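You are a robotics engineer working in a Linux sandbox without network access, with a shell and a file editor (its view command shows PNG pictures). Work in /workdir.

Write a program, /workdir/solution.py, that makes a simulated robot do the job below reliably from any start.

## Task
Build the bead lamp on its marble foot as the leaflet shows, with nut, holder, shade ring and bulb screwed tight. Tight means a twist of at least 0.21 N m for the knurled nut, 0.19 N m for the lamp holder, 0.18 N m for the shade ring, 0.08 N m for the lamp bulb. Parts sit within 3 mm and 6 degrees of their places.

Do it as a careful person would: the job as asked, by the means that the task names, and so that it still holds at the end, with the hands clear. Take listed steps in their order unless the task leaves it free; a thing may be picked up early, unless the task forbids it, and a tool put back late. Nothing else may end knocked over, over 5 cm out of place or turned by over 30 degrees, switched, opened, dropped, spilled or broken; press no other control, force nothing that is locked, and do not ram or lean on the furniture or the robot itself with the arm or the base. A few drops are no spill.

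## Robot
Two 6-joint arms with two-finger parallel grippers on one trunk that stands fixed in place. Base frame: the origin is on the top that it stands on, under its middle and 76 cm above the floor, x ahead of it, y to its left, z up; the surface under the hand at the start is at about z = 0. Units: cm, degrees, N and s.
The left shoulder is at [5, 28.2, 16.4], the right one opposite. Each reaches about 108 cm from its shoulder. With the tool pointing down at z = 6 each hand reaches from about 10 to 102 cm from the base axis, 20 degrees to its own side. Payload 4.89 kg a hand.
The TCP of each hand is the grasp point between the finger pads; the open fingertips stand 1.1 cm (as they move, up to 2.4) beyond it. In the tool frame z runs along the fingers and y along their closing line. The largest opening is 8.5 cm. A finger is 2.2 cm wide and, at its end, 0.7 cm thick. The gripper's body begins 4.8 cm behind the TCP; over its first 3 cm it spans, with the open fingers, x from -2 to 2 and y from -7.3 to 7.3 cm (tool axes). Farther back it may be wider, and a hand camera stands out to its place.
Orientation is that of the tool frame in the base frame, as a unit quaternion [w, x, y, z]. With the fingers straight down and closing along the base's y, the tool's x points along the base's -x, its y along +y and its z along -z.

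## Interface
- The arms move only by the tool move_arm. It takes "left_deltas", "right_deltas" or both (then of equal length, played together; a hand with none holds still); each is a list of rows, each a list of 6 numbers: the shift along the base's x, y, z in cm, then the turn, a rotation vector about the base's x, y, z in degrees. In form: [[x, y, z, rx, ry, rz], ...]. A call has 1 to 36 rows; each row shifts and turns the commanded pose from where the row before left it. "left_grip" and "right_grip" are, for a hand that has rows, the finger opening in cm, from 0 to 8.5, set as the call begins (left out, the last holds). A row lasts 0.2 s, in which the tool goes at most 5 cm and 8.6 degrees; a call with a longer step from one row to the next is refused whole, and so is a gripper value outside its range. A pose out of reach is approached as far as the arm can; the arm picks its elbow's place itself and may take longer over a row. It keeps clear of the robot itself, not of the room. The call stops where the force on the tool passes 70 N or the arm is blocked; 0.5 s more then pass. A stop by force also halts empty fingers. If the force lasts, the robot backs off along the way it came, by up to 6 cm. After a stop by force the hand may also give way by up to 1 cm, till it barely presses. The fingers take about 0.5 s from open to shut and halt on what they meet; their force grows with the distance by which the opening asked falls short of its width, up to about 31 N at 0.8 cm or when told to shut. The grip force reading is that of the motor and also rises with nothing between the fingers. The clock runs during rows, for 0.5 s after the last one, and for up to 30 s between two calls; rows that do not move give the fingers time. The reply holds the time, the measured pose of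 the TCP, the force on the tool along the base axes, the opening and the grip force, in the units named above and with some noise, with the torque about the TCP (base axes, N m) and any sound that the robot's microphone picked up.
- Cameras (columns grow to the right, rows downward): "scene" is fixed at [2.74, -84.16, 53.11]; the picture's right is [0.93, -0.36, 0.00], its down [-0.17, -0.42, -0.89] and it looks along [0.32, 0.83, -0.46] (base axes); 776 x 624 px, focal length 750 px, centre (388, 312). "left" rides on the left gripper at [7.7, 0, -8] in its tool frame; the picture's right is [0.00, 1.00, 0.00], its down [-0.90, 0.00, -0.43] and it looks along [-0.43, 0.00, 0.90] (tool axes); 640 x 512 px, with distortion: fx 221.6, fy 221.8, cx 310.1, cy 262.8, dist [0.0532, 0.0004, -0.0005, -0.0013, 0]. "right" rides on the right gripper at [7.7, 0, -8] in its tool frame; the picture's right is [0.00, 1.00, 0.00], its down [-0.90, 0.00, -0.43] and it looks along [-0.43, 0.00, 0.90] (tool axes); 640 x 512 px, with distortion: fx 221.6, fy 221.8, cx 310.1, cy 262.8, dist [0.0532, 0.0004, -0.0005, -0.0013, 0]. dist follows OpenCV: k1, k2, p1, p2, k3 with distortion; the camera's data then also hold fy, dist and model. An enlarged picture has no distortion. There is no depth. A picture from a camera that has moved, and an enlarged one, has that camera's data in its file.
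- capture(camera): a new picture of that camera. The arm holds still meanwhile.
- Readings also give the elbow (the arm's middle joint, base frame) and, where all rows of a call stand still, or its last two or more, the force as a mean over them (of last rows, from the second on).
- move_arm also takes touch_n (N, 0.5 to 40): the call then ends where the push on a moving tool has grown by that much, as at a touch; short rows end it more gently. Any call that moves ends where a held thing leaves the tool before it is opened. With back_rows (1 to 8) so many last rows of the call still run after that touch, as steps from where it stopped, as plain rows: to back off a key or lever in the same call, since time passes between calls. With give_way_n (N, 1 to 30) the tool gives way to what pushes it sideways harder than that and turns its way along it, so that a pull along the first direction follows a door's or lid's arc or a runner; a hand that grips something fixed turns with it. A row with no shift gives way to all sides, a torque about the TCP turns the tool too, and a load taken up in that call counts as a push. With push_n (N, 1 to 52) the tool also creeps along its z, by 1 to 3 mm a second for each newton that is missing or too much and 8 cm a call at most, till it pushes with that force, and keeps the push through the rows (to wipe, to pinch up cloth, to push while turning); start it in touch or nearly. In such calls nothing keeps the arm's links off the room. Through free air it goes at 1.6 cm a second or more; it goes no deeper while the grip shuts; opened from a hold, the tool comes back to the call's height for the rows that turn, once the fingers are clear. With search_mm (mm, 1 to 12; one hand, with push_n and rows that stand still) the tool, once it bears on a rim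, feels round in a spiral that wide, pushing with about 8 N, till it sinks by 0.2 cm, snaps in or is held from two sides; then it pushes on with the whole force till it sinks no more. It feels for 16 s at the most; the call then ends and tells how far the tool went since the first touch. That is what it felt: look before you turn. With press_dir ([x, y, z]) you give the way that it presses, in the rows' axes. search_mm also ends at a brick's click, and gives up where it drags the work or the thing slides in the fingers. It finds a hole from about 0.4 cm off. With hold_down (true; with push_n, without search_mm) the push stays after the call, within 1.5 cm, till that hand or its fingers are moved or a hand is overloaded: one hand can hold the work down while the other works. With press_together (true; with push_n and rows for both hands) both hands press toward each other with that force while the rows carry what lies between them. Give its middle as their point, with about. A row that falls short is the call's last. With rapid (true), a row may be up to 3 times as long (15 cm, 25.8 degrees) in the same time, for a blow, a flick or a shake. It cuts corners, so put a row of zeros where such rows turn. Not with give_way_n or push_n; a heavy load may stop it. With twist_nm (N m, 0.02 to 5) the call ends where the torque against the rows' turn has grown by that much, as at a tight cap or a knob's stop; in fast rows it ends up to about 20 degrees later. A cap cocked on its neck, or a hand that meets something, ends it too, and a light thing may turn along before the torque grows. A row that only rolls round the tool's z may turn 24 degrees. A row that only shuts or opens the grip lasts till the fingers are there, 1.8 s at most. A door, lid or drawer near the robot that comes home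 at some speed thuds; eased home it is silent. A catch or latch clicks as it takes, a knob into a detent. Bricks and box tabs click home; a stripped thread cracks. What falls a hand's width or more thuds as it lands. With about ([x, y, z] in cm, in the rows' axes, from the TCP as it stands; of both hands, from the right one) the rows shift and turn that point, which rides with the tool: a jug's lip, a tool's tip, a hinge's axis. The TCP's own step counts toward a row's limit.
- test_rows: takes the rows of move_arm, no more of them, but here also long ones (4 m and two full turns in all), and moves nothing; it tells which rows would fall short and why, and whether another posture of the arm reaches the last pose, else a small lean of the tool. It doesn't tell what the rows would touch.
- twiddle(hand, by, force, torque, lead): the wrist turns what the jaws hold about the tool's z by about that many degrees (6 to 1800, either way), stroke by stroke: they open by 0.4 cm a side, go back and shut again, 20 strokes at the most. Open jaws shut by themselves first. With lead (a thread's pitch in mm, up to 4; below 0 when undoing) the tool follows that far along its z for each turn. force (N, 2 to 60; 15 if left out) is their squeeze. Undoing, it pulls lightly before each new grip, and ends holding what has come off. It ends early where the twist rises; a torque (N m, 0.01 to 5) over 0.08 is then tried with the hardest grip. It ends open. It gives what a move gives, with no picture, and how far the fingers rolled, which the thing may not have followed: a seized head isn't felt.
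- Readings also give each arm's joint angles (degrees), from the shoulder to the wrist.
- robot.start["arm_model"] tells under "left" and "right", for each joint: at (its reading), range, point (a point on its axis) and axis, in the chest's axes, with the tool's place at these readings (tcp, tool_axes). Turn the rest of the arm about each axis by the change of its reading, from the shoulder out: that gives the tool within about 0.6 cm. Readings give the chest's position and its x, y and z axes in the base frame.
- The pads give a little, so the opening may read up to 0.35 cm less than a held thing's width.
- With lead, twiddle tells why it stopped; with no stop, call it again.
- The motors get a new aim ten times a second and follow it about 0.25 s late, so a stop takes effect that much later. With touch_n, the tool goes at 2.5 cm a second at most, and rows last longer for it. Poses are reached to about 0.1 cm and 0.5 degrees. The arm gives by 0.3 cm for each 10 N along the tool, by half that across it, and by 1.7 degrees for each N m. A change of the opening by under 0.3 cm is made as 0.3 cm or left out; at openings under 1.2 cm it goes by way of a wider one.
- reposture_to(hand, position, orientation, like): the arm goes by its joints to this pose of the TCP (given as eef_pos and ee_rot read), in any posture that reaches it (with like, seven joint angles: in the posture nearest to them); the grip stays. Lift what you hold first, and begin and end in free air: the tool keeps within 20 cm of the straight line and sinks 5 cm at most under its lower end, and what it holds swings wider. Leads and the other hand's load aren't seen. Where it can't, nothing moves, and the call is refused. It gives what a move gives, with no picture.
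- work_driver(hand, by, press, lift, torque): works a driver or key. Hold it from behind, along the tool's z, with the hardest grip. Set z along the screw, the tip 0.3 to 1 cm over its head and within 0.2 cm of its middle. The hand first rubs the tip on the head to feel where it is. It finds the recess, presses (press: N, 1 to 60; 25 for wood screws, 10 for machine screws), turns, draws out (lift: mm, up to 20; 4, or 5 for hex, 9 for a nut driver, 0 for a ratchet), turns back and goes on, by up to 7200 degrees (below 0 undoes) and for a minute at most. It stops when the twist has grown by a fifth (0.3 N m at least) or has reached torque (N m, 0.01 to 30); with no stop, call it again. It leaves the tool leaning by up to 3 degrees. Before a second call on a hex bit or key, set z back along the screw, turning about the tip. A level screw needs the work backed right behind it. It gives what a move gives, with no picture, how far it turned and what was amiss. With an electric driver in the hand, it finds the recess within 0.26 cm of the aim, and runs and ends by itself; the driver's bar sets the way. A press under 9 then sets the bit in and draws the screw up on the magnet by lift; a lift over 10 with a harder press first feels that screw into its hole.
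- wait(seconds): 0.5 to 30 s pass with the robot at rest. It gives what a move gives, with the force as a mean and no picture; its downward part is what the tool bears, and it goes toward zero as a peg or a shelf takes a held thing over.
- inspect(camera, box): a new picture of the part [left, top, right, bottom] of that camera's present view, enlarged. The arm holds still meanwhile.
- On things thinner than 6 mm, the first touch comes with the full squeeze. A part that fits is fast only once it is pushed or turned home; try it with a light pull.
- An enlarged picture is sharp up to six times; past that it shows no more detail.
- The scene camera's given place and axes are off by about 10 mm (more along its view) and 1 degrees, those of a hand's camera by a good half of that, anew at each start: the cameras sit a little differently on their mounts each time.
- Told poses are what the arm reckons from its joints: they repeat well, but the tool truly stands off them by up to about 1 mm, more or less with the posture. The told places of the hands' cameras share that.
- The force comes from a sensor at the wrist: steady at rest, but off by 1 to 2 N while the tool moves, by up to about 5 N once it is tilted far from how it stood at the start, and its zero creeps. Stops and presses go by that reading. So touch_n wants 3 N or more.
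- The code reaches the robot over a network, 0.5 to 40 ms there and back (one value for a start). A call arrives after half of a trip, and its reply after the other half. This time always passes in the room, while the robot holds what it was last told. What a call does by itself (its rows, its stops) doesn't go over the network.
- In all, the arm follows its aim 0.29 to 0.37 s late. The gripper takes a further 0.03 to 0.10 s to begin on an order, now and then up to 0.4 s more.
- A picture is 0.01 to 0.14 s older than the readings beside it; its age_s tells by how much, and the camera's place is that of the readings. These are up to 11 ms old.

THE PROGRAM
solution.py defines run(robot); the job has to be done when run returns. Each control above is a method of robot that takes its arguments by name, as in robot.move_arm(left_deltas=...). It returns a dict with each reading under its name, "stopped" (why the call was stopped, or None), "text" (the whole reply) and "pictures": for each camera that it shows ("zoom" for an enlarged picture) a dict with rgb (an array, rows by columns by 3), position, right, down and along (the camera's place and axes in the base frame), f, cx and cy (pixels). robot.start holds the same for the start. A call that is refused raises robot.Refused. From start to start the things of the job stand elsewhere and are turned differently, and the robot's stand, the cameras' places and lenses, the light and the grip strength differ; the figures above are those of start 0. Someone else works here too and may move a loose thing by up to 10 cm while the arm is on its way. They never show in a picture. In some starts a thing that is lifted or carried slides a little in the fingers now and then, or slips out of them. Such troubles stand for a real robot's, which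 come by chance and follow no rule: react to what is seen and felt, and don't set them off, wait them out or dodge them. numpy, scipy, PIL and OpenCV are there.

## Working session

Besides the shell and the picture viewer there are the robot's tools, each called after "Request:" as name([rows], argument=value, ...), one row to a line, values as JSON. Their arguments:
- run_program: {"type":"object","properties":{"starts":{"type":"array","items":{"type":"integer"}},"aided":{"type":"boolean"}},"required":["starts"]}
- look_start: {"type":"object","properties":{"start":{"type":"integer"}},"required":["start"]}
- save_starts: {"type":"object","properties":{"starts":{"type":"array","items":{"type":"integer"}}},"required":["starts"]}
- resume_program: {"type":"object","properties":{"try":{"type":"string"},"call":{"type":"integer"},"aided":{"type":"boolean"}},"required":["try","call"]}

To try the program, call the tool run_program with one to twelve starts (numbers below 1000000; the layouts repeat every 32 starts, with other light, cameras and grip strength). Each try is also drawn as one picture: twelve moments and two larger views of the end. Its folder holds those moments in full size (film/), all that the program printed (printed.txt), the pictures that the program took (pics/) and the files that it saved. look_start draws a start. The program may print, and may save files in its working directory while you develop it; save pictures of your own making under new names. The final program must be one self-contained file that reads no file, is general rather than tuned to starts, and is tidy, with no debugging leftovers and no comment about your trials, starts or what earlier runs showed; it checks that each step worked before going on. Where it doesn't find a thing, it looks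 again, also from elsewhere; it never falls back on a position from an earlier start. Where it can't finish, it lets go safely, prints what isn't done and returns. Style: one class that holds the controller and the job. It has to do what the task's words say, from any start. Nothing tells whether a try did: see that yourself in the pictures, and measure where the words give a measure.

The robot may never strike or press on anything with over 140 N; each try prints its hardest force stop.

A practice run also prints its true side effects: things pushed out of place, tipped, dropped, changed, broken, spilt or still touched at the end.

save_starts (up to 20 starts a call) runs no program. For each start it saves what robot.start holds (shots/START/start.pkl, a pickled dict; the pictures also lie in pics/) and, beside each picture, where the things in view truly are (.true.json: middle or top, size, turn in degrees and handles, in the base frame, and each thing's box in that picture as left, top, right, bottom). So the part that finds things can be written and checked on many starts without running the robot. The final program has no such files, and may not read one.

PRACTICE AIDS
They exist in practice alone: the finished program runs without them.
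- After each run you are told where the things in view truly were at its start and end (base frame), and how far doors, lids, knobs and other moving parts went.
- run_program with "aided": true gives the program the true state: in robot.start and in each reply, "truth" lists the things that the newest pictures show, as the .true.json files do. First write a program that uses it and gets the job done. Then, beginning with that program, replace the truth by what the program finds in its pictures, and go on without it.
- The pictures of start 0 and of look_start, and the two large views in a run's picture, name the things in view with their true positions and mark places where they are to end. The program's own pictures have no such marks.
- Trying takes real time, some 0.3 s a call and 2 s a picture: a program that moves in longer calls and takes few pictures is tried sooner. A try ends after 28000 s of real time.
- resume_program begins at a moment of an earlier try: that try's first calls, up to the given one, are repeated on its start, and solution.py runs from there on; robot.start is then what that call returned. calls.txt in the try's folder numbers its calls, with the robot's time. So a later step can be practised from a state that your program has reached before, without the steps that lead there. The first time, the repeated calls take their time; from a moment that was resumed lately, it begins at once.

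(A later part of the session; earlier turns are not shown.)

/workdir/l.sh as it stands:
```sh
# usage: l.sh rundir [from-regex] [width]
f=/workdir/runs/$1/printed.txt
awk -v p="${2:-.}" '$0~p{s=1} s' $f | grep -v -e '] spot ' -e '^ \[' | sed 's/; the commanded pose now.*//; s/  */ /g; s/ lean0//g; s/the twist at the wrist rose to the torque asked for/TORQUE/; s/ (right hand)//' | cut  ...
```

Request:
run_program(starts=[72,121,76,88,77,78,66,64], aided=true)

```text
start 72: the program ran to its end; ended at 1454 s after 889 calls; force stops 0; side effects: none; picture: runs/030_start72/film.png
truly, at the start (base frame, cm): lamp collar middle [37.9, -7.2, 1.4], turned -83.0 degrees; oak bead middle [26.5, -18.9, 2.1], turned -83.0 degrees; lamp spacer middle [15.0, 14.8, 0.5], turned 178.0 degrees; teal bead middle [20.6, 8.4, 1.9], turned -83.0 degrees; lamp spacer middle [21.3, 2.0, 1.3], turned -83.0 degrees; red bead middle [17.5, 25.0, 1.7], turned 11.0 degrees; shade dish middle [27.7, -28.8, 1.4], turned -83.0 degrees; opal shade middle [41.0, -31.6, 4.5], turned 54.0 degrees; shade lid middle [38.7, -16.4, 2.2], turned -83.0 degrees; knurled nut middle [17.7, 32.7, 1.3], turned -83.0 degrees; lamp holder middle [20.3, 14.0, 2.4], turned 13.0 degrees; shade ring middle [23.3, -11.2, 1.6], turned -83.0 degrees; lamp bulb middle [30.0, -14.9, 2.1], turned -68.0 degrees; lid middle [64.7, 13.3, 10.7], turned 97.0 degrees; teapot lid middle [54.4, 31.6, 12.9], turned 117.0 degrees; leaflet middle [61.1, -17.0, 13.3], turned -82.0 degrees
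truly, at the end (base frame, cm): lamp collar middle [31.7, 2.0, 2.3], turned -52.0 degrees; oak bead middle [31.7, 2.0, 4.2], turned -140.0 degrees; lamp spacer middle [31.7, 2.0, 5.9], turned 171.0 degrees; teal bead middle [31.7, 1.9, 7.5], turned -155.0 degrees; lamp spacer middle [31.7, 1.9, 9.0], turned -86.0 degrees; red bead middle [31.7, 1.9, 10.3], turned -37.0 degrees; shade dish middle [31.8, 2.0, 14.3], turned -61.0 degrees; opal shade middle [31.8, 2.1, 17.6], turned 55.0 degrees; shade lid middle [31.8, 2.2, 21.9], turned -83.0 degrees; knurled nut middle [31.7, 1.9, 11.7], turned -162.0 degrees; lamp holder middle [31.7, 1.9, 14.1], turned 101.0 degrees
truly, parts that move: kettle lid turns from 0 (shut) to 82 (open) degrees: -0 at the start, -0 to -0 on the way, -0 at the end
6 -16.36   4.79] yaw-0 lean0>] -> [<lid [ 38.78 -16.48   2.15] t0.0 s0.57>, <v>]  TRUE d[ 0.08 -0.08 -0.05] t0
[1423|5522] close_on [<lid [ 38.78 -16.48   2.15] t0.0 s0.57>, <[ 38.78 -16.48   4.67] yaw-0 lean0>] -> True right o1.57 <lid [0.   0.   2.52] t0.2 s0.57>
[1430|5540] sight_load [] -> <lid [ 0.06 -0.1   2.52] t0.2 s0.61>  TRUE d[ 0.06 -0.05  0.  ] t0
[1430|5542] spot [<shade [31.8  2.1 17.6] t0.0 s0.00>] -> <shade [31.78  2.07 17.6 ] t0.0 s0.78> 
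[1430|5542] sight_guide [lid] -> True [31.78  2.07] TRUE d[-0.02 -0.03  0.  ] t0
[1437|5563] sight_load [] -> <lid [ 0.03 -0.07  2.52] t0.2 s0.57>  TRUE d[ 0.02 -0.07  0.02] t0
[1437|5563] slip_on [lid] -> True 20.57
[1443|5577] spot [<lid [31.78  2.07 21.9 ] t0.0 s0.00>] -> <lid [31.87  2.13 21.9 ] t0.0 s0.57> 
[1446|5584] spot [<lid [31.78  2.07 21.9 ] t0.0 s0.00>] -> <lid [31.83  2.22 21.9 ] t0.0 s0.62> 
[1446|5584] in_place [lid] -> True <lid [31.81  2.17 22.  ] t0.0 s0.60> TRUE d[ 0.01 -0.03  0.1 ] t0
lid: done
cpu 83.028385249

start 121: the program ran to its end; ended at 2128 s after 1358 calls; force stops 0; side effects: none; picture: runs/030_start121/film.png
truly, at the start (base frame, cm): lamp collar middle [44.0, -5.9, 1.2], turned 9.0 degrees; oak bead middle [27.9, -17.2, 2.1], turned 177.0 degrees; lamp spacer middle [24.5, 15.6, 1.3], turned -92.0 degrees; teal bead middle [24.4, 9.4, 1.9], turned -92.0 degrees; lamp spacer middle [24.2, 2.9, 1.3], turned -92.0 degrees; red bead middle [20.6, 24.9, 1.3], turned -74.0 degrees; shade dish middle [26.1, -28.5, 1.4], turned -92.0 degrees; opal shade middle [38.5, -29.0, 4.5], turned -92.0 degrees; shade lid middle [38.8, -17.8, 2.2], turned -92.0 degrees; knurled nut middle [29.0, 27.6, 1.0], turned -96.0 degrees; lamp holder middle [27.5, 22.0, 2.4], turned 48.0 degrees; shade ring middle [24.2, -10.4, 1.6], turned -92.0 degrees; lamp bulb middle [34.6, -9.4, 2.1], turned 70.0 degrees; teapot lid middle [61.1, 27.5, 12.9], turned 108.0 degrees; leaflet middle [62.4, -21.2, 13.3], turned -98.0 degrees; teapot middle [61.3, 27.1, 5.9], turned 108.0 degrees
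truly, at the end (base frame, cm): lamp collar middle [34.6, 1.3, 2.3], turned -44.0 degrees; oak bead middle [34.6, 1.4, 4.2], turned -168.0 degrees; teal bead middle [34.6, 1.4, 7.5], turned -139.0 degrees; shade dish middle [34.6, 1.4, 14.3], turned -96.0 degrees; opal shade middle [34.7, 1.4, 17.6], turned -34.0 degrees; shade lid middle [34.7, 1.4, 21.9], turned -92.0 degrees; lamp bulb middle [34.5, 1.4, 16.6], turned -145.0 degrees
truly, parts that move: kettle lid turns from 0 (shut) to 82 (open) degrees: -0 at the start, -0 to -0 on the way, -0 at the end
-17.74   4.7 ] yaw-0 lean0>] -> [<lid [ 38.76 -17.78   2.15] t0.0 s0.59>, <v>]  TRUE d[-0.04  0.02 -0.05] t0
[2098|8428] close_on [<lid [ 38.76 -17.78   2.15] t0.0 s0.59>, <[ 38.76 -17.78   4.67] yaw-0 lean0>] -> True right o1.6 <lid [0.03 0.   2.58] t0.1 s0.59>
[2104|8442] sight_load [] -> <lid [ 0.07 -0.04  2.58] t0.1 s0.64>  TRUE d[-0.04  0.   -0.06] t0
[2104|8444] spot [<shade [34.61  1.37 17.6 ] t0.0 s0.00>] -> <shade [34.61  1.39 17.6 ] t0.0 s0.80> 
[2104|8444] sight_guide [lid] -> True [34.61  1.39] TRUE d[-0.09 -0.01  0.  ] t0
[2112|8466] sight_load [] -> <lid [ 0.08 -0.02  2.58] t0.1 s0.62>  TRUE d[-0.08  0.03  0.  ] t0
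[2112|8466] slip_on [lid] -> True 20.55
[2117|8479] spot [<lid [34.61  1.39 21.9 ] t0.0 s0.00>] -> <lid [34.64  1.44 21.9 ] t0.0 s0.56> 
[2120|8483] spot [<lid [34.61  1.39 21.9 ] t0.0 s0.00>] -> <lid [34.63  1.48 21.9 ] t0.0 s0.65> 
[2120|8483] in_place [lid] -> True <lid [34.64  1.48 21.89] t0.3 s0.59> TRUE d[-0.06  0.08 -0.01] t0
lid: done
cpu 90.349603937

start 76: the program ran to its end; ended at 1537 s after 1185 calls; force stops 0; side effects: none; picture: runs/030_start76/film.png
truly, at the start (base frame, cm): lamp collar middle [40.8, -14.3, 1.4], turned 89.0 degrees; oak bead middle [25.0, -23.4, 2.1], turned -94.0 degrees; lamp spacer middle [26.2, 11.5, 0.9], turned -177.0 degrees; teal bead middle [21.7, 4.9, 1.9], turned -91.0 degrees; lamp spacer middle [21.6, -1.6, 1.3], turned -91.0 degrees; red bead middle [24.6, 19.7, 1.7], turned 145.0 degrees; shade dish middle [24.3, -33.4, 1.4], turned -94.0 degrees; opal shade middle [36.6, -34.5, 4.5], turned -94.0 degrees; shade lid middle [37.5, -23.3, 2.2], turned -94.0 degrees; knurled nut middle [21.9, 29.3, 1.3], turned -91.0 degrees; lamp holder middle [21.4, 13.3, 2.4], turned 6.0 degrees; shade ring middle [23.4, -15.2, 1.6], turned -94.0 degrees; lamp bulb middle [28.8, -17.2, 2.1], turned 169.0 degrees; teapot lid middle [58.1, 23.6, 12.9], turned 109.0 degrees; lid middle [66.1, 4.2, 10.7], turned 89.0 degrees; sugar bowl lid middle [51.1, 3.3, 7.6], turned 89.0 degrees
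truly, at the end (base frame, cm): lamp collar middle [32.0, -3.0, 2.3], turned 137.0 degrees; oak bead middle [32.1, -3.0, 4.2], turned -133.0 degrees; teal bead middle [32.0, -3.0, 7.5], turned -116.0 degrees; shade dish middle [32.0, -3.0, 14.3], turned -41.0 degrees; opal shade middle [32.1, -3.0, 17.6], turned -94.0 degrees; shade lid middle [32.0, -3.0, 21.9], turned -76.0 degrees; lamp bulb middle [32.0, -3.0, 16.6], turned -44.0 degrees
truly, parts that move: kettle lid turns from 0 (shut) to 82 (open) degrees: -0 at the start, -0 to -0 on the way, -0 at the end
lean0>] -> True right o1.55 <lid [0.02 0.   2.56] t0.4 s0.55>
[1513|5756] sight_load [] -> <lid [ 0.02 -0.04  2.56] t0.4 s0.60>  TRUE d[ 0.1  -0.07  0.03] t0
[1513|5758] spot [<shade [32.11 -3.08 17.6 ] t0.0 s0.00>] -> <shade [32.12 -3.05 17.6 ] t0.0 s0.76> 
[1513|5758] sight_guide [lid] -> True [32.12 -3.05] TRUE d[ 0.02 -0.05  0.  ] t0
[1521|5774]   act move_arm right [32.13, -3.05, 24.51] F [1.7, -0.7, 1.6] Mz 0.04 o 1.55 stopped in row 16 (right hand): touch; the commanded pose now lies on the row's line, as far along as the tool got
[1521|5775] sight_load [] -> <lid [0.02 0.01 2.62] t3.2 s0.57>  TRUE d[ 0.12 -0.04 -0.01] t0
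[1521|5775] slip_on [lid] -> True 20.60
[1526|5790] spot [<lid [32.12 -3.05 21.9 ] t0.0 s0.00>] -> <lid [32.12 -3.04 21.9 ] t0.0 s0.54> 
[1529|5795] spot [<lid [32.12 -3.05 21.9 ] t0.0 s0.00>] -> <lid [32.09 -3.06 21.9 ] t0.0 s0.63> 
[1529|5795] in_place [lid] -> True <lid [32.11 -3.02 21.88] t0.6 s0.58> TRUE d[ 0.11 -0.02 -0.02] t0
lid: done
cpu 91.000500024

start 88: the program ran to its end; ended at 3320 s after 1943 calls; force stops 0; side effects: none; picture: runs/030_start88/film.png
truly, at the start (base frame, cm): lamp collar middle [38.5, -8.8, 1.4], turned -83.0 degrees; oak bead middle [27.1, -20.4, 2.1], turned -83.0 degrees; lamp spacer middle [22.9, 14.9, 1.3], turned -140.0 degrees; teal bead middle [20.1, 6.5, 1.9], turned -27.0 degrees; lamp spacer middle [22.2, -2.6, 1.3], turned 5.0 degrees; red bead middle [22.7, 23.0, 1.4], turned 175.0 degrees; shade dish middle [28.3, -30.3, 1.4], turned -83.0 degrees; opal shade middle [40.7, -29.0, 4.5], turned -83.0 degrees; shade lid middle [42.1, -18.0, 2.2], turned -90.0 degrees; knurled nut middle [14.8, 23.5, 1.1], turned 177.0 degrees; lamp holder middle [16.4, 16.3, 2.4], turned -144.0 degrees; shade ring middle [23.9, -12.7, 1.6], turned -83.0 degrees; lamp bulb middle [30.9, -10.4, 3.6], turned -83.0 degrees; teapot lid middle [54.8, 30.1, 12.9], turned 117.0 degrees; lid middle [65.2, 11.9, 10.7], turned 97.0 degrees; sugar bowl lid middle [50.4, 9.1, 7.6], turned 97.0 degrees
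truly, at the end (base frame, cm): lamp collar middle [32.4, 0.4, 2.3], turned -82.0 degrees; oak bead middle [32.4, 0.3, 4.2], turned -49.0 degrees; teal bead middle [32.4, 0.3, 7.5], turned -62.0 degrees; shade dish middle [32.4, 0.3, 14.3], turned -41.0 degrees; opal shade middle [32.4, 0.3, 17.6], turned -79.0 degrees; shade lid middle [32.5, 0.3, 21.9], turned -90.0 degrees; lamp bulb middle [32.3, 0.3, 16.6], turned -91.0 degrees
truly, parts that move: kettle lid turns from 0 (shut) to 82 (open) degrees: -0 at the start, -0 to -0 on the way, -0 at the end
.61] yaw-0 lean0>] -> [<lid [ 42.13 -17.97   2.15] t0.0 s0.56>, <v>]  TRUE d[ 0.03  0.03 -0.05] t0
[3288|14079] close_on [<lid [ 42.13 -17.97   2.15] t0.0 s0.56>, <[ 42.13 -17.97   4.67] yaw-0 lean0>] -> True right o1.61 <lid [0.04 0.   2.55] t0.0 s0.56>
[3295|14091] sight_load [] -> <lid [ 0.08 -0.01  2.55] t0.0 s0.60>  TRUE d[-0.06 -0.02 -0.01] t0
[3295|14092] spot [<shade [32.36  0.24 17.6 ] t0.0 s0.00>] -> <shade [32.39  0.29 17.6 ] t0.0 s0.75> 
[3295|14092] sight_guide [lid] -> True [32.39  0.29] TRUE d[-0.01 -0.01  0.  ] t0
[3303|14107] sight_load [] -> <lid [ 0.05 -0.03  2.55] t0.0 s0.58>  TRUE d[-0.04 -0.01  0.  ] t0
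[3303|14107] slip_on [lid] -> True 20.55
[3309|14119] spot [<lid [32.39  0.29 21.9 ] t0.0 s0.00>] -> <lid [32.48  0.32 21.9 ] t0.0 s0.57> 
[3311|14123] spot [<lid [32.39  0.29 21.9 ] t0.0 s0.00>] -> <lid [32.46  0.32 21.9 ] t0.0 s0.62> 
[3311|14123] in_place [lid] -> True <lid [32.49  0.34 21.87] t0.3 s0.60> TRUE d[-0.01  0.04 -0.03] t0
lid: done
cpu 94.947055051

start 77: the program ran to its end; ended at 1570 s after 1771 calls; force stops 0; side effects: none; picture: runs/030_start77/film.png
truly, at the start (base frame, cm): lamp collar middle [35.0, -15.9, 1.4], turned -90.0 degrees; oak bead middle [22.3, -26.1, 2.1], turned -90.0 degrees; lamp spacer middle [24.1, 7.8, 0.9], turned -154.0 degrees; teal bead middle [17.8, 2.3, 1.9], turned 139.0 degrees; lamp spacer middle [19.6, -4.8, 1.3], turned -90.0 degrees; red bead middle [15.7, 26.0, 1.5], turned 107.0 degrees; shade dish middle [22.3, -36.1, 1.4], turned -90.0 degrees; opal shade middle [34.2, -38.3, 4.5], turned 145.0 degrees; shade lid middle [34.7, -25.1, 2.2], turned -90.0 degrees; knurled nut middle [23.6, 26.2, 1.1], turned 101.0 degrees; lamp holder middle [19.7, 13.7, 2.4], turned -90.0 degrees; shade ring middle [20.0, -18.1, 1.6], turned -90.0 degrees; lamp bulb middle [27.3, -16.6, 3.6], turned -90.0 degrees; teapot lid middle [55.9, 20.7, 12.9], turned 110.0 degrees; lid middle [64.0, 1.4, 10.7], turned 90.0 degrees; leaflet middle [54.2, -27.0, 13.3], turned -92.0 degrees
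truly, at the end (base frame, cm): lamp collar middle [29.9, -6.1, 2.3], turned -137.0 degrees; oak bead middle [29.9, -6.1, 4.2], turned -67.0 degrees; teal bead middle [29.9, -6.1, 7.5], turned 142.0 degrees; shade dish middle [29.9, -6.2, 14.3], turned 23.0 degrees; opal shade middle [30.0, -6.1, 17.6], turned 145.0 degrees; shade lid middle [30.0, -6.1, 21.9], turned -30.0 degrees
truly, parts that move: kettle lid turns from 0 (shut) to 82 (open) degrees: -0 at the start, -0 to -0 on the way, -0 at the end
n0>] -> True right o1.57 <lid [0.04 0.   2.63] t0.3 s0.52>
[1546|5640] sight_load [] -> <lid [ 0.   -0.11  2.63] t0.3 s0.55>  TRUE d[ 0.01 -0.14  0.01] t0
[1546|5643] spot [<shade [29.98 -6.2  17.6 ] t0.0 s0.00>] -> <shade [29.95 -6.2  17.6 ] t0.0 s0.76> 
[1546|5643] sight_guide [lid] -> True [29.95 -6.2 ] TRUE d[-0.05 -0.1   0.  ] t0
[1554|5666]   act move_arm right [29.98, -6.06, 24.51] F [-0.3, 0.2, 0.6] Mz 0.02 o 1.57 stopped in row 16 (right hand): touch; the commanded pose now lies on the row's line, as far along as the tool got
[1554|5667] sight_load [] -> <lid [-0.05 -0.09  2.63] t0.3 s0.52>  TRUE d[ 0.03 -0.06 -0.02] t0
[1554|5667] slip_on [lid] -> True 20.53
[1559|5680] spot [<lid [29.95 -6.2  21.9 ] t0.0 s0.00>] -> <lid [29.93 -6.13 21.9 ] t0.0 s0.52> 
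[1562|5687] spot [<lid [29.95 -6.2  21.9 ] t0.0 s0.00>] -> <lid [29.98 -6.12 21.9 ] t0.0 s0.60> 
[1562|5687] in_place [lid] -> True <lid [30.   -6.07 21.85] t0.4 s0.56> TRUE d[-0.    0.03 -0.05] t0
lid: done
cpu 98.078925856

start 78: the program ran to its end; ended at 1572 s after 2048 calls; force stops 0; side effects: none; picture: runs/030_start78/film.png
truly, at the start (base frame, cm): lamp collar middle [39.7, -21.4, 1.4], turned 57.0 degrees; oak bead middle [19.2, -30.1, 2.1], turned -64.0 degrees; lamp spacer middle [20.4, 2.3, 1.3], turned 145.0 degrees; teal bead middle [22.3, -3.2, 1.9], turned -98.0 degrees; lamp spacer middle [17.7, -9.3, 1.1], turned -90.0 degrees; red bead middle [25.0, 14.8, 1.7], turned -98.0 degrees; opal shade middle [33.9, -43.9, 4.5], turned -73.0 degrees; shade lid middle [33.3, -31.9, 2.2], turned -98.0 degrees; knurled nut middle [27.0, 2.3, 1.1], turned -99.0 degrees; lamp holder middle [30.0, 19.5, 2.2], turned 89.0 degrees; shade ring middle [19.8, -22.9, 1.6], turned -98.0 degrees; lamp bulb middle [27.2, -25.4, 2.1], turned -8.0 degrees; sugar bowl lid middle [51.2, -8.8, 7.6], turned 82.0 degrees; sugar bowl middle [51.2, -8.8, 3.3], turned 82.0 degrees; lid middle [66.2, -10.0, 10.7], turned 82.0 degrees; teapot lid middle [61.0, 10.3, 12.9], turned 102.0 degrees
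truly, at the end (base frame, cm): lamp collar middle [31.3, -12.5, 2.3], turned 21.0 degrees; oak bead middle [31.3, -12.4, 4.2], turned -133.0 degrees; teal bead middle [31.3, -12.5, 7.5], turned -94.0 degrees; red bead middle [31.2, -12.4, 10.3], turned -175.0 degrees; shade dish middle [31.4, -12.5, 14.3], turned -108.0 degrees; opal shade middle [31.4, -12.5, 17.6], turned -73.0 degrees; shade lid middle [31.4, -12.5, 21.9], turned -98.0 degrees; knurled nut middle [31.3, -12.5, 11.7], turned -26.0 degrees; lamp holder middle [31.3, -12.5, 14.1], turned 177.0 degrees; lamp bulb middle [31.3, -12.5, 16.6], turned -69.0 degrees
5 <lid [-0.01  0.    2.5 ] t0.2 s0.57>
[1546|5763] sight_load [] -> <lid [0.03 0.   2.27] t5.9 s0.62>  TRUE d[-0.02  0.03  0.21] t0
[1546|5766] spot [<shade [ 31.37 -12.52  17.6 ] t0.0 s0.00>] -> <shade [ 31.41 -12.52  17.6 ] t0.0 s0.79> 
[1546|5766] sight_guide [lid] -> True [ 31.41 -12.52] TRUE d[ 0.01 -0.02  0.  ] t0
[1553|5783]   act move_arm right [31.71, -12.41, 24.5] F [0.3, 0.5, 2.0] Mz -0.02 o 1.55 stopped in row 13 (right hand): touch; the commanded pose now lies on the row's line, as far along as the tool got
[1555|5794] sight_load [] -> <lid [ 0.04 -0.04  2.27] t5.9 s0.56>  TRUE d[-0.03 -0.04  0.26] t0
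[1555|5794] slip_on [lid] -> True 20.81
[1561|5814] spot [<lid [ 31.41 -12.52  21.9 ] t0.0 s0.00>] -> <lid [ 31.39 -12.47  21.9 ] t0.0 s0.52> 
[1564|5820] spot [<lid [ 31.41 -12.52  21.9 ] t0.0 s0.00>] -> <lid [ 31.41 -12.43  21.9 ] t0.0 s0.65> 
[1564|5820] in_place [lid] -> True <lid [ 31.39 -12.44  21.92] t0.2 s0.58> TRUE d[-0.01  0.06  0.02] t0
lid: done
cpu 97.844209681

start 66: the program ran to its end; ended at 1396 s after 1185 calls; force stops 0; side effects: none; picture: runs/030_start66/film.png
truly, at the start (base frame, cm): lamp collar middle [35.1, -13.9, 1.4], turned -95.0 degrees; oak bead middle [21.5, -22.9, 2.1], turned -95.0 degrees; lamp spacer middle [22.0, 11.2, 1.3], turned -95.0 degrees; teal bead middle [21.4, 5.0, 1.9], turned -95.0 degrees; lamp spacer middle [20.8, -1.4, 1.3], turned -95.0 degrees; red bead middle [27.4, 23.6, 1.3], turned 43.0 degrees; shade dish middle [20.6, -32.9, 1.4], turned -95.0 degrees; opal shade middle [36.2, -39.7, 4.2], turned 85.0 degrees; shade lid middle [34.0, -23.1, 2.2], turned -95.0 degrees; knurled nut middle [23.7, 29.3, 1.3], turned -95.0 degrees; lamp holder middle [20.0, 21.8, 2.4], turned 114.0 degrees; shade ring middle [18.7, -12.1, 1.6], turned -63.0 degrees; lamp bulb middle [25.5, -17.5, 2.0], turned -46.0 degrees; lid middle [65.6, 0.6, 10.7], turned 85.0 degrees; teapot lid middle [59.3, 20.6, 12.9], turned 105.0 degrees; sugar bowl lid middle [50.6, 1.0, 7.6], turned 85.0 degrees
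truly, at the end (base frame, cm): lamp collar middle [30.9, -3.7, 2.3], turned -138.0 degrees; oak bead middle [30.9, -3.7, 4.2], turned -134.0 degrees; teal bead middle [30.9, -3.7, 7.5], turned -150.0 degrees; shade dish middle [30.8, -3.6, 14.3], turned -97.0 degrees; opal shade middle [30.8, -3.7, 17.6], turned 146.0 degrees; shade lid middle [30.8, -3.7, 21.9], turned -97.0 degrees
8 -23.18   4.58] yaw-0 lean0>] -> [<lid [ 34.01 -23.07   2.15] t0.0 s0.56>, <v>]  TRUE d[ 0.01 -0.07 -0.05] t0
[1365|5044] close_on [<lid [ 34.01 -23.07   2.15] t0.0 s0.56>, <[ 34.01 -23.07   4.67] yaw-0 lean0>] -> True right o1.58 <lid [0.02 0.   2.47] t0.1 s0.56>
[1372|5059] sight_load [] -> <lid [-0.02  0.    2.98] t1.3 s0.62>  TRUE d[ 0.13  0.01 -0.02] t1
[1372|5061] spot [<shade [30.86 -3.73 17.6 ] t0.0 s0.00>] -> <shade [30.88 -3.7  17.6 ] t0.0 s0.78> 
[1372|5061] sight_guide [lid] -> True [30.88 -3.7 ] TRUE d[0.08 0.   0.  ] t0
[1380|5083] sight_load [] -> <lid [ 0.   -0.01  2.98] t1.3 s0.60>  TRUE d[ 0.06 -0.01 -0.07] t1
[1380|5083] slip_on [lid] -> True 20.58
[1385|5099] spot [<lid [30.88 -3.7  21.9 ] t0.0 s0.00>] -> <lid [30.86 -3.71 21.9 ] t0.0 s0.55> 
[1388|5105] spot [<lid [30.88 -3.7  21.9 ] t0.0 s0.00>] -> <lid [30.82 -3.74 21.9 ] t0.0 s0.65> 
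[1388|5105] in_place [lid] -> True <lid [30.83 -3.71 21.87] t0.5 s0.60> TRUE d[ 0.03 -0.01 -0.03] t0
lid: done
cpu 83.610251966

start 64: the program ran to its end; ended at 1969 s after 1414 calls; force stops 0; side effects: none; picture: runs/030_start64/film.png
truly, at the start (base frame, cm): lamp collar middle [44.2, -12.1, 1.3], turned -10.0 degrees; oak bead middle [25.6, -20.9, 2.1], turned -94.0 degrees; lamp spacer middle [24.2, 13.1, 1.3], turned -91.0 degrees; teal bead middle [24.1, 6.9, 1.9], turned -91.0 degrees; lamp spacer middle [23.9, 0.4, 1.3], turned -91.0 degrees; red bead middle [30.1, 30.0, 0.9], turned 158.0 degrees; shade dish middle [23.1, -30.4, 1.4], turned 114.0 degrees; opal shade middle [40.3, -33.9, 4.5], turned -92.0 degrees; shade lid middle [38.0, -20.7, 2.2], turned -94.0 degrees; knurled nut middle [24.6, 31.3, 1.3], turned -91.0 degrees; lamp holder middle [21.7, 18.6, 2.4], turned 159.0 degrees; shade ring middle [23.9, -12.7, 1.6], turned -94.0 degrees; lamp bulb middle [31.3, -11.7, 3.6], turned -94.0 degrees; teapot lid middle [62.4, 23.5, 12.9], turned 106.0 degrees; teapot middle [62.5, 23.2, 5.9], turned 106.0 degrees; lid middle [69.1, 3.6, 10.7], turned 86.0 degrees
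truly, at the end (base frame, cm): lamp collar middle [34.6, -1.5, 2.3], turned -18.0 degrees; oak bead middle [34.7, -1.5, 4.2], turned -168.0 degrees; teal bead middle [34.6, -1.4, 7.5], turned -106.0 degrees; shade dish middle [34.7, -1.4, 14.3], turned 135.0 degrees; opal shade middle [34.7, -1.4, 17.6], turned -92.0 degrees; shade lid middle [34.6, -1.4, 21.9], turned -92.0 degrees
truly, parts that move: kettle lid turns from 0 (shut) to 82 (open) degrees: -0 at the start, -0 to -0 on the way, -0 at the end
13 -19.96   4.63] yaw-0 lean0>] -> [<lid [ 28.12 -19.97   2.15] t0.0 s0.55>, <v>]  TRUE d[ 0.02  0.03 -0.05] t0
[1938|8364] close_on [<lid [ 28.12 -19.97   2.15] t0.0 s0.55>, <[ 28.12 -19.97   4.67] yaw-0 lean0>] -> True right o1.6 <lid [0.   0.   2.59] t0.0 s0.55>
[1945|8379] sight_load [] -> <lid [-0.02  0.02  2.59] t0.0 s0.60>  TRUE d[ 0.01 -0.    0.02] t0
[1945|8381] spot [<shade [34.7  -1.42 17.6 ] t0.0 s0.00>] -> <shade [34.68 -1.4  17.6 ] t0.0 s0.75> 
[1945|8381] sight_guide [lid] -> True [34.68 -1.4 ] TRUE d[-0.02  0.    0.  ] t0
[1952|8398] sight_load [] -> <lid [-0.03 -0.    2.59] t0.0 s0.57>  TRUE d[ 0.09 -0.    0.01] t0
[1952|8398] slip_on [lid] -> True 20.56
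[1958|8411] spot [<lid [34.68 -1.4  21.9 ] t0.0 s0.00>] -> <lid [34.65 -1.41 21.9 ] t0.0 s0.53> 
[1961|8415] spot [<lid [34.68 -1.4  21.9 ] t0.0 s0.00>] -> <lid [34.67 -1.37 21.9 ] t0.0 s0.62> 
[1961|8415] in_place [lid] -> True <lid [34.67 -1.38 21.9 ] t0.4 s0.57> TRUE d[0.07 0.02 0.  ] t0
lid: done
cpu 91.211854176
```

```bash
cd /workdir; cp dev/p3_job.py dev/p3_job_030.py; cp dev/p2_vision.py dev/p2_vision_030.py; cp dev/p1_geometry.py dev/p1_geometry_030.py; for r in runs/030_*; do echo == $r; grep -E 'Setback|not where|bears|thud|crack|Stopped|set_down' $r/printed.txt | sed -E 's/.*(.{60}(nut|holder|ring|bulb): bears)/\1/' | cut -c1-170 | head -40; done
```

```text
== runs/030_start121
[141|359] set_down [] -> None 
[353|697] set_down [] -> None 
[439|825] set_down [] -> None 
0.19 0.20 0.17 0.18 0.14 0.04 0.07 0.03 0.01 0.16 0.16 0.19 nut: bears a twist of 0.17 N m
20 0.17 0.14 0.10 0.09 -0.03 -0.06 0.16 0.15 0.24 0.25 0.26 nut: bears a twist of 0.25 N m
.16 0.09 0.11 0.02 0.01 -0.06 0.08 0.11 0.25 0.24 0.23 0.24 nut: bears a twist of 0.21 N m
.24 0.21 0.19 0.13 0.11 0.07 0.05 -0.03 0.06 0.01 0.25 0.28 nut: bears a twist of 0.28 N m
0.02 0.01 0.14 0.15 0.06 0.18 0.23 0.32 holder: bears a twist of 0.30 N m
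0.25 0.24 0.24 0.21 0.20 0.16 0.15 0.09 0.26 0.25 0.22 0.29 ring: bears a twist of 0.26 N m
[1801|7401] set_down [] -> None 
[1827|7435] set_down [] -> None 
0.02 0.02 0.12 0.12 0.14 0.14 bulb: bears a twist of 0.13 N m
== runs/030_start64
[142|358] set_down [] -> None 
.19 0.18 0.18 0.19 0.18 0.17 0.12 0.12 0.10 0.05 -0.05 0.06 nut: bears a twist of 0.07 N m
10 0.07 -0.01 -0.01 0.14 0.16 0.20 0.22 0.21 0.20 0.15 0.16 nut: bears a twist of 0.16 N m
0.03 0.02 -0.03 -0.10 -0.13 -0.02 -0.07 0.22 0.24 0.19 0.21 nut: bears a twist of 0.24 N m
.20 0.15 0.15 0.09 0.08 0.03 -0.07 0.00 0.01 0.21 0.24 0.29 nut: bears a twist of 0.30 N m
-0.02 -0.04 0.09 0.10 0.06 0.21 0.27 holder: bears a twist of 0.29 N m
-0.03 0.15 0.15 0.13 0.19 0.18 0.19 0.23 ring: bears a twist of 0.26 N m
-0.02 -0.03 0.08 0.06 0.08 0.07 0.09 0.10 0.12 bulb: bears a twist of 0.14 N m
The lid is not where it was.
== runs/030_start66
[329|648] set_down [] -> None 
27 0.27 0.27 0.21 0.23 0.15 0.10 -0.03 -0.06 0.18 0.23 0.30 nut: bears a twist of 0.30 N m
0.00 -0.02 0.10 0.14 0.28 holder: bears a twist of 0.28 N m
-0.00 0.17 0.19 0.21 0.25 ring: bears a twist of 0.25 N m
0.00 -0.00 0.11 0.11 0.11 0.13 bulb: bears a twist of 0.13 N m
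[1314|4924] set_down [] -> None 
== runs/030_start72
[263|580] set_down [] -> None 
.25 0.23 0.24 0.20 0.13 0.07 -0.06 0.11 0.13 0.25 0.23 0.28 nut: bears a twist of 0.28 N m
0.00 -0.01 0.19 0.25 0.17 0.11 0.27 holder: bears a twist of 0.27 N m
0.00 0.18 0.21 0.20 0.23 0.25 ring: bears a twist of 0.25 N m
-0.02 -0.03 0.09 0.08 0.09 0.10 bulb: bears a twist of 0.13 N m
== runs/030_start76
[290|610] set_down [] -> None 
0.23 0.24 0.26 0.28 0.26 0.27 0.26 0.21 0.25 0.19 0.16 0.10 nut: bears a twist of 0.09 N m
.20 0.23 0.20 0.12 0.11 0.09 -0.04 0.07 0.13 0.27 0.28 0.30 nut: bears a twist of 0.29 N m
0.01 0.26 0.19 0.28 holder: bears a twist of 0.27 N m
0.02 0.22 0.16 0.30 ring: bears a twist of 0.28 N m
0.03 0.03 0.14 0.15 0.16 bulb: bears a twist of 0.13 N m
The lid is not where it was.
== runs/030_start77
The oak bead is not where it was.
[358|755] set_down [] -> None 
[435|880] set_down [] -> None 
[509|996] set_down [] -> None 
.10 -0.13 0.26 0.22 0.28 0.25 0.28 0.28 0.30 0.28 0.28 0.28 nut: bears a twist of 0.26 N m
0.01 0.00 -0.07 0.02 -0.03 -0.06 0.18 0.20 0.33 nut: bears a twist of 0.32 N m
0.00 0.11 0.02 0.13 0.13 0.30 holder: bears a twist of 0.30 N m
0.01 0.02 0.17 0.22 0.23 0.26 ring: bears a twist of 0.25 N m
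0.01 0.13 bulb: bears a twist of 0.12 N m
== runs/030_start78
[317|687] set_down [] -> None 
[422|846] set_down [] -> None 
.24 0.24 0.27 0.24 0.20 0.17 0.16 0.03 -0.05 0.10 0.15 0.30 nut: bears a twist of 0.28 N m
[786|2634] set_down [] -> None 
0.01 0.21 0.20 0.17 0.19 0.22 0.26 holder: bears a twist of 0.25 N m
The dish is not where it was.
[1099|3893] set_down [] -> None 
0.00 0.12 0.12 0.10 0.10 0.18 0.19 0.22 0.23 0.20 0.21 0.42 ring: bears a twist of 0.42 N m
0.00 0.13 bulb: bears a twist of 0.12 N m
== runs/030_start88
[351|694] set_down [] -> None 
[415|788] set_down [] -> None 
[449|839] set_down [] -> None 
.16 0.16 0.15 0.12 0.08 0.04 0.00 -0.05 0.11 0.12 0.18 0.17 nut: bears a twist of 0.16 N m
17 0.10 0.11 0.03 0.03 -0.04 -0.03 0.17 0.17 0.21 0.20 0.19 nut: bears a twist of 0.19 N m
24 0.17 0.14 0.11 0.09 0.04 0.02 -0.01 -0.03 0.13 0.17 0.25 nut: bears a twist of 0.26 N m
Setback: the nut does not come tight
.25 0.23 0.22 0.20 0.17 0.11 0.10 0.06 0.03 -0.05 0.05 0.08 nut: bears a twist of 0.07 N m
.23 0.22 0.20 0.17 0.14 0.02 0.06 0.04 0.00 -0.03 0.14 0.15 nut: bears a twist of 0.16 N m
.13 0.11 0.07 0.04 0.00 -0.06 0.08 0.12 0.27 0.25 0.24 0.23 nut: bears a twist of 0.22 N m
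21 0.24 0.27 0.22 0.19 0.19 0.09 0.10 0.06 0.02 -0.03 -0.01 nut: bears a twist of -0.01 N m
.24 0.23 0.23 0.22 0.16 0.13 0.10 0.09 0.06 0.02 -0.08 0.01 nut: bears a twist of 0.01 N m
.05 0.24 0.25 0.21 0.22 0.19 0.15 0.11 0.07 0.06 0.02 -0.07 nut: bears a twist of -0.08 N m
Setback: the nut does not come tight
-0.01 -0.02 -0.04 -0.05 -0.10 -0.03 0.01 0.24 0.27 nut: bears a twist of 0.28 N m
0.00 0.11 0.10 0.10 0.06 0.14 0.13 0.26 holder: bears a twist of 0.26 N m
0.01 0.19 0.15 0.27 ring: bears a twist of 0.26 N m
0.01 0.13 0.11 0.12 0.14 bulb: bears a twist of 0.13 N m
```

```bash
cd /workdir; bash l.sh 030_start88 'start_thread .nut' 420 | awk '/nut: done/{exit}{print}' | sed -E 's/act twiddle right/tw/; s/the fingers rolled/rolled/' | cut -c1-330
```

```text
[499|1002] start_thread [nut] -> True 12.02
[564|1344] tw [32.37, 0.34, 13.8] F [-0.1, -0.2, -0.1] Mz 0.0 o 4.38 fingers rolled: 900.0 strokes: 6
[627|1686] tw [32.39, 0.41, 13.85] F [-0.9, -0.5, -0.6] Mz -0.01 o 4.3 fingers rolled: 900.0 strokes: 6
[676|1925] tw [32.36, 0.36, 13.96] F [-0.3, -0.2, 0.2] Mz 0.01 o 4.23 fingers rolled: 402.0 strokes: 5 stopped: TORQUE
0.01 0.12 0.13 0.14 0.13 0.13 0.13 0.14 0.13 0.11 0.07 0.05 0.01 0.01 -0.04 0.13 0.15 0.17 0.17 0.16 0.16 0.16 0.15 0.12 0.08 0.04 0.00 -0.05 0.11 0.12 0.18 0.17 nut: bears a twist of 0.16 N m
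[859|2948] tw [32.41, 0.33, 14.03] F [0.0, 0.0, -0.3] Mz 0.01 o 4.3 fingers rolled: 48.0 strokes: 2 stopped: TORQUE
0.01 0.19 0.19 0.22 0.18 0.18 0.17 0.16 0.11 0.07 0.04 0.01 -0.06 0.10 0.12 0.20 0.20 0.19 0.20 0.19 0.17 0.10 0.11 0.03 0.03 -0.04 -0.03 0.17 0.17 0.21 0.20 0.19 nut: bears a twist of 0.19 N m
[1078|4058] tw [32.37, 0.36, 13.91] F [-0.6, 0.1, -0.6] Mz -0.01 o 4.3 fingers rolled: 371.0 strokes: 6 stopped: TORQUE
-0.01 0.00 0.07 0.12 0.23 0.23 0.19 0.20 0.16 0.12 0.08 0.07 0.04 -0.01 -0.04 0.03 0.06 0.22 0.20 0.22 0.24 0.17 0.14 0.11 0.09 0.04 0.02 -0.01 -0.03 0.13 0.17 0.25 nut: bears a twist of 0.26 N m
[1314|5282] tw [32.38, 0.39, 14.21] F [-0.9, -0.1, -0.8] Mz 0.01 o 4.3 fingers rolled: 900.0 strokes: 6
[1382|5599] tw [32.37, 0.39, 14.18] F [-0.2, -0.4, -1.0] Mz 0.01 o 4.2 fingers rolled: 341.0 strokes: 8
Setback: the nut does not come tight
[1403|5666] act move_arm left [33.81, 5.69, 3.85] F [-5.5, 2.7, 32.7] Mz -0.14 o 0.0 
[1453|5920] tw [32.37, 0.34, 14.11] F [-0.3, -0.6, -0.6] Mz 0.0 o 4.3 fingers rolled: 342.0 strokes: 5 stopped: TORQUE
0.01 -0.07 -0.05 -0.05 0.13 0.14 0.24 0.24 0.23 0.23 0.20 0.16 0.11 0.09 0.06 0.02 -0.05 0.08 0.11 0.25 0.25 0.23 0.22 0.20 0.17 0.11 0.10 0.06 0.03 -0.05 0.05 0.08 nut: bears a twist of 0.07 N m
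[1630|6749] tw [32.38, 0.31, 13.99] F [-0.7, -0.9, -0.8] Mz 0.01 o 4.23 fingers rolled: 1.0 strokes: 2 stopped: TORQUE
-0.00 -0.06 -0.06 -0.05 -0.04 0.19 0.19 0.25 0.23 0.20 0.20 0.17 0.14 0.10 0.06 0.03 -0.05 0.01 0.20 0.22 0.23 0.22 0.20 0.17 0.14 0.02 0.06 0.04 0.00 -0.03 0.14 0.15 nut: bears a twist of 0.16 N m
[1858|7837] tw [32.34, 0.38, 14.11] F [-0.6, -1.1, -0.3] Mz 0.01 o 4.17 fingers rolled: 637.0 strokes: 6
[1871|7915] tw [32.33, 0.34, 14.03] F [0.0, -1.2, -0.6] Mz 0.02 o 4.3 fingers rolled: 8.0 strokes: 2 stopped: TORQUE
0.01 0.26 0.27 0.24 0.24 0.19 0.18 0.14 0.11 0.07 0.03 0.00 -0.06 0.12 0.09 0.24 0.24 0.21 0.21 0.18 0.13 0.11 0.07 0.04 0.00 -0.06 0.08 0.12 0.27 0.25 0.24 0.23 nut: bears a twist of 0.22 N m
[2086|8904] tw [32.27, 0.38, 13.98] F [-0.8, -1.8, -0.2] Mz 0.01 o 4.3 fingers rolled: 494.0 strokes: 5 stopped: TORQUE
0.00 -0.06 0.01 0.02 -0.07 0.04 0.03 0.26 0.26 0.27 0.23 0.21 0.17 0.10 0.11 0.07 0.02 -0.07 0.01 0.04 0.21 0.24 0.27 0.22 0.19 0.19 0.09 0.10 0.06 0.02 -0.03 -0.01 nut: bears a twist of -0.01 N m
[2265|9856] tw [32.34, 0.32, 14.01] F [-1.6, -1.3, -0.5] Mz -0.01 o 4.23 fingers rolled: 0.0 strokes: 2 stopped: TORQUE
0.00 -0.07 0.01 0.01 -0.07 0.02 0.03 0.24 0.25 0.25 0.24 0.17 0.14 0.12 0.09 0.05 0.02 -0.07 0.02 0.01 0.24 0.23 0.23 0.22 0.16 0.13 0.10 0.09 0.06 0.02 -0.08 0.01 nut: bears a twist of 0.01 N m
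[2445|10817] tw [32.37, 0.25, 13.96] F [-0.7, -1.4, -1.3] Mz 0.0 o 4.23 fingers rolled: 0.0 strokes: 2 stopped: TORQUE
0.01 -0.06 0.04 0.02 -0.09 0.04 0.02 0.21 0.13 0.23 0.22 0.22 0.20 0.16 0.10 0.08 0.03 0.01 -0.05 0.03 0.05 0.24 0.25 0.21 0.22 0.19 0.15 0.11 0.07 0.06 0.02 -0.07 nut: bears a twist of -0.08 N m
Setback: the nut does not come tight
[2631|11605] act move_arm left [33.81, 5.73, 3.84] F [-2.5, 3.3, 28.3] Mz -0.12 o 0.0 
[2647|11673] tw [32.31, 0.34, 14.02] F [-1.3, -1.4, -0.1] Mz 0.0 o 4.23 fingers rolled: 0.0 strokes: 2 stopped: TORQUE
-0.01 -0.02 -0.04 -0.05 -0.10 -0.03 0.01 0.24 0.27 nut: bears a twist of 0.28 N m
[2698|11912] in_place [nut] -> True <nut [32.3 0.32 11.64] t1.6 s0.68> TRUE d[-0. 0.02 -0.06] t0
```

```bash
cd /workdir; for s in 64 121; do bash l.sh 030_start$s 'start_thread .nut' 420 | awk '/nut: done/{exit}{print}' | sed -E 's/act twiddle right/tw/; s/the fingers rolled/rolled/' | cut -c1-250; done; grep -n "'nut'" dev/p1_geometry.py dev/p2_vision.py; grep -n -A6 "def fingertip" dev/p1_geometry.py
```

```text
[412|879] start_thread [nut] -> True 11.99
[475|1189] tw [34.69, -1.47, 13.74] F [0.7, 0.0, 0.9] Mz -0.02 o 4.28 fingers rolled: 900.0 strokes: 6
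[537|1571] tw [34.7, -1.43, 13.71] F [-0.1, -0.6, 1.0] Mz 0.0 o 4.2 fingers rolled: 900.0 strokes: 6
[571|1734] tw [34.69, -1.49, 14.06] F [0.1, -0.3, 1.5] Mz -0.02 o 4.2 fingers rolled: 134.0 strokes: 4 stopped: TORQUE
-0.01 0.08 0.08 0.09 0.12 0.11 0.17 0.14 0.14 0.13 0.15 0.15 0.11 0.13 0.12 0.06 -0.03 -0.04 0.14 0.16 0.19 0.18 0.18 0.19 0.18 0.17 0.12 0.12 0.10 0.05 -0.05 0.06 nut: bears a twist of 0.07 N m
[749|2719] tw [34.68, -1.45, 14.0] F [0.0, -0.9, 1.9] Mz -0.01 o 4.2 fingers rolled: 0.0 strokes: 2 stopped: TORQUE
0.00 0.19 0.19 0.17 0.16 0.17 0.11 0.05 0.04 0.02 -0.01 0.15 0.19 0.21 0.20 0.20 0.18 0.18 0.14 0.11 0.10 0.07 -0.01 -0.01 0.14 0.16 0.20 0.22 0.21 0.20 0.15 0.16 nut: bears a twist of 0.16 N m
[939|3836] tw [34.71, -1.5, 13.93] F [0.4, -0.2, 1.1] Mz -0.03 o 4.33 fingers rolled: 16.0 strokes: 2 stopped: TORQUE
-0.03 0.16 0.20 0.18 0.14 0.15 0.14 0.10 0.05 0.00 -0.05 -0.09 -0.18 0.01 0.03 0.18 0.21 0.18 0.11 0.09 0.08 0.03 0.02 -0.03 -0.10 -0.13 -0.02 -0.07 0.22 0.24 0.19 0.21 nut: bears a twist of 0.24 N m
[1116|4822] tw [34.71, -1.49, 13.99] F [-0.1, -0.7, 1.6] Mz -0.03 o 4.33 fingers rolled: 27.0 strokes: 2 stopped: TORQUE
-0.01 0.22 0.22 0.18 0.22 0.20 0.19 0.17 0.13 0.06 0.04 0.03 -0.08 0.07 0.10 0.22 0.24 0.25 0.22 0.20 0.15 0.15 0.09 0.08 0.03 -0.07 0.00 0.01 0.21 0.24 0.29 nut: bears a twist of 0.30 N m
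[1282|5695] in_place [nut] -> True <nut [34.65 -1.47 11.75] t2.4 s0.66> TRUE d[-0.05 0.03 0.05] t0
[485|976] start_thread [nut] -> True 12.03
[550|1332] tw [34.55, 1.31, 13.74] F [-1.0, -0.1, 0.1] Mz 0.01 o 4.33 fingers rolled: 900.0 strokes: 6
[613|1670] tw [34.55, 1.32, 13.62] F [-1.2, -0.7, 0.4] Mz 0.02 o 4.22 fingers rolled: 900.0 strokes: 6
[640|1802] tw [34.53, 1.33, 14.04] F [-0.8, 0.7, 0.6] Mz 0.01 o 4.22 fingers rolled: 148.0 strokes: 3 stopped: TORQUE
0.02 0.13 0.14 0.13 0.15 0.16 0.16 0.16 0.14 0.15 0.12 0.09 0.07 -0.05 0.03 0.06 0.16 0.15 0.17 0.17 0.19 0.20 0.17 0.18 0.14 0.04 0.07 0.03 0.01 0.16 0.16 0.19 nut: bears a twist of 0.17 N m
[832|2875] tw [34.55, 1.32, 13.99] F [-0.4, 0.7, 0.5] Mz 0.0 o 4.26 fingers rolled: 74.0 strokes: 3 stopped: TORQUE
0.01 0.20 0.19 0.21 0.19 0.23 0.20 0.21 0.14 0.09 0.06 0.05 -0.04 0.07 0.11 0.21 0.22 0.23 0.22 0.23 0.20 0.17 0.14 0.10 0.09 -0.03 -0.06 0.16 0.15 0.24 0.25 0.26 nut: bears a twist of 0.25 N m
[1018|3894] tw [34.53, 1.35, 13.99] F [-0.3, 0.5, 0.1] Mz 0.02 o 4.33 fingers rolled: 90.0 strokes: 3 stopped: TORQUE
0.02 0.24 0.25 0.20 0.19 0.21 0.18 0.14 0.09 0.00 0.04 -0.05 0.00 -0.08 0.16 0.22 0.18 0.20 0.20 0.19 0.16 0.09 0.11 0.02 0.01 -0.06 0.08 0.11 0.25 0.24 0.23 0.24 nut: bears a twist of 0.21 N m
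[1196|4827] tw [34.59, 1.33, 14.05] F [-0.8, 0.5, 0.5] Mz 0.0 o 4.33 fingers rolled: 49.0 strokes: 2 stopped: TORQUE
0.00 0.24 0.27 0.22 0.24 0.24 0.21 0.19 0.13 0.11 0.07 0.05 -0.03 0.06 0.01 0.25 0.28 nut: bears a twist of 0.28 N m
[1286|5309] in_place [nut] -> True <nut [34.49 1.34 11.67] t2.1 s0.70> TRUE d[-0.01 0.04 -0.03] t0
dev/p1_geometry.py:102:    'nut': turned([(0.52, 0), (1.45, 0), (1.45, 1.0), (0.6, 1.0), (0.52, 0.9)], 'brass', tips=0.3),
dev/p2_vision.py:251:    if fallen and name in ('spacer', 'nut', 'ring', 'shade'):
139:def fingertip(opening):
140-    """How far the fingertips stand beyond the TCP."""
141-    return float(np.interp(opening, [0, 1.3, 2.5, 4, 5.5, 7, 8.5], [2.38, 2.43, 2.39, 2.23, 2.0, 1.61, 1.08]))
142-
143-
144-def in_fingers(hand, points):
145-    """Which of the points lie in the fingers of a hand, given as place, axes and opening."""
```

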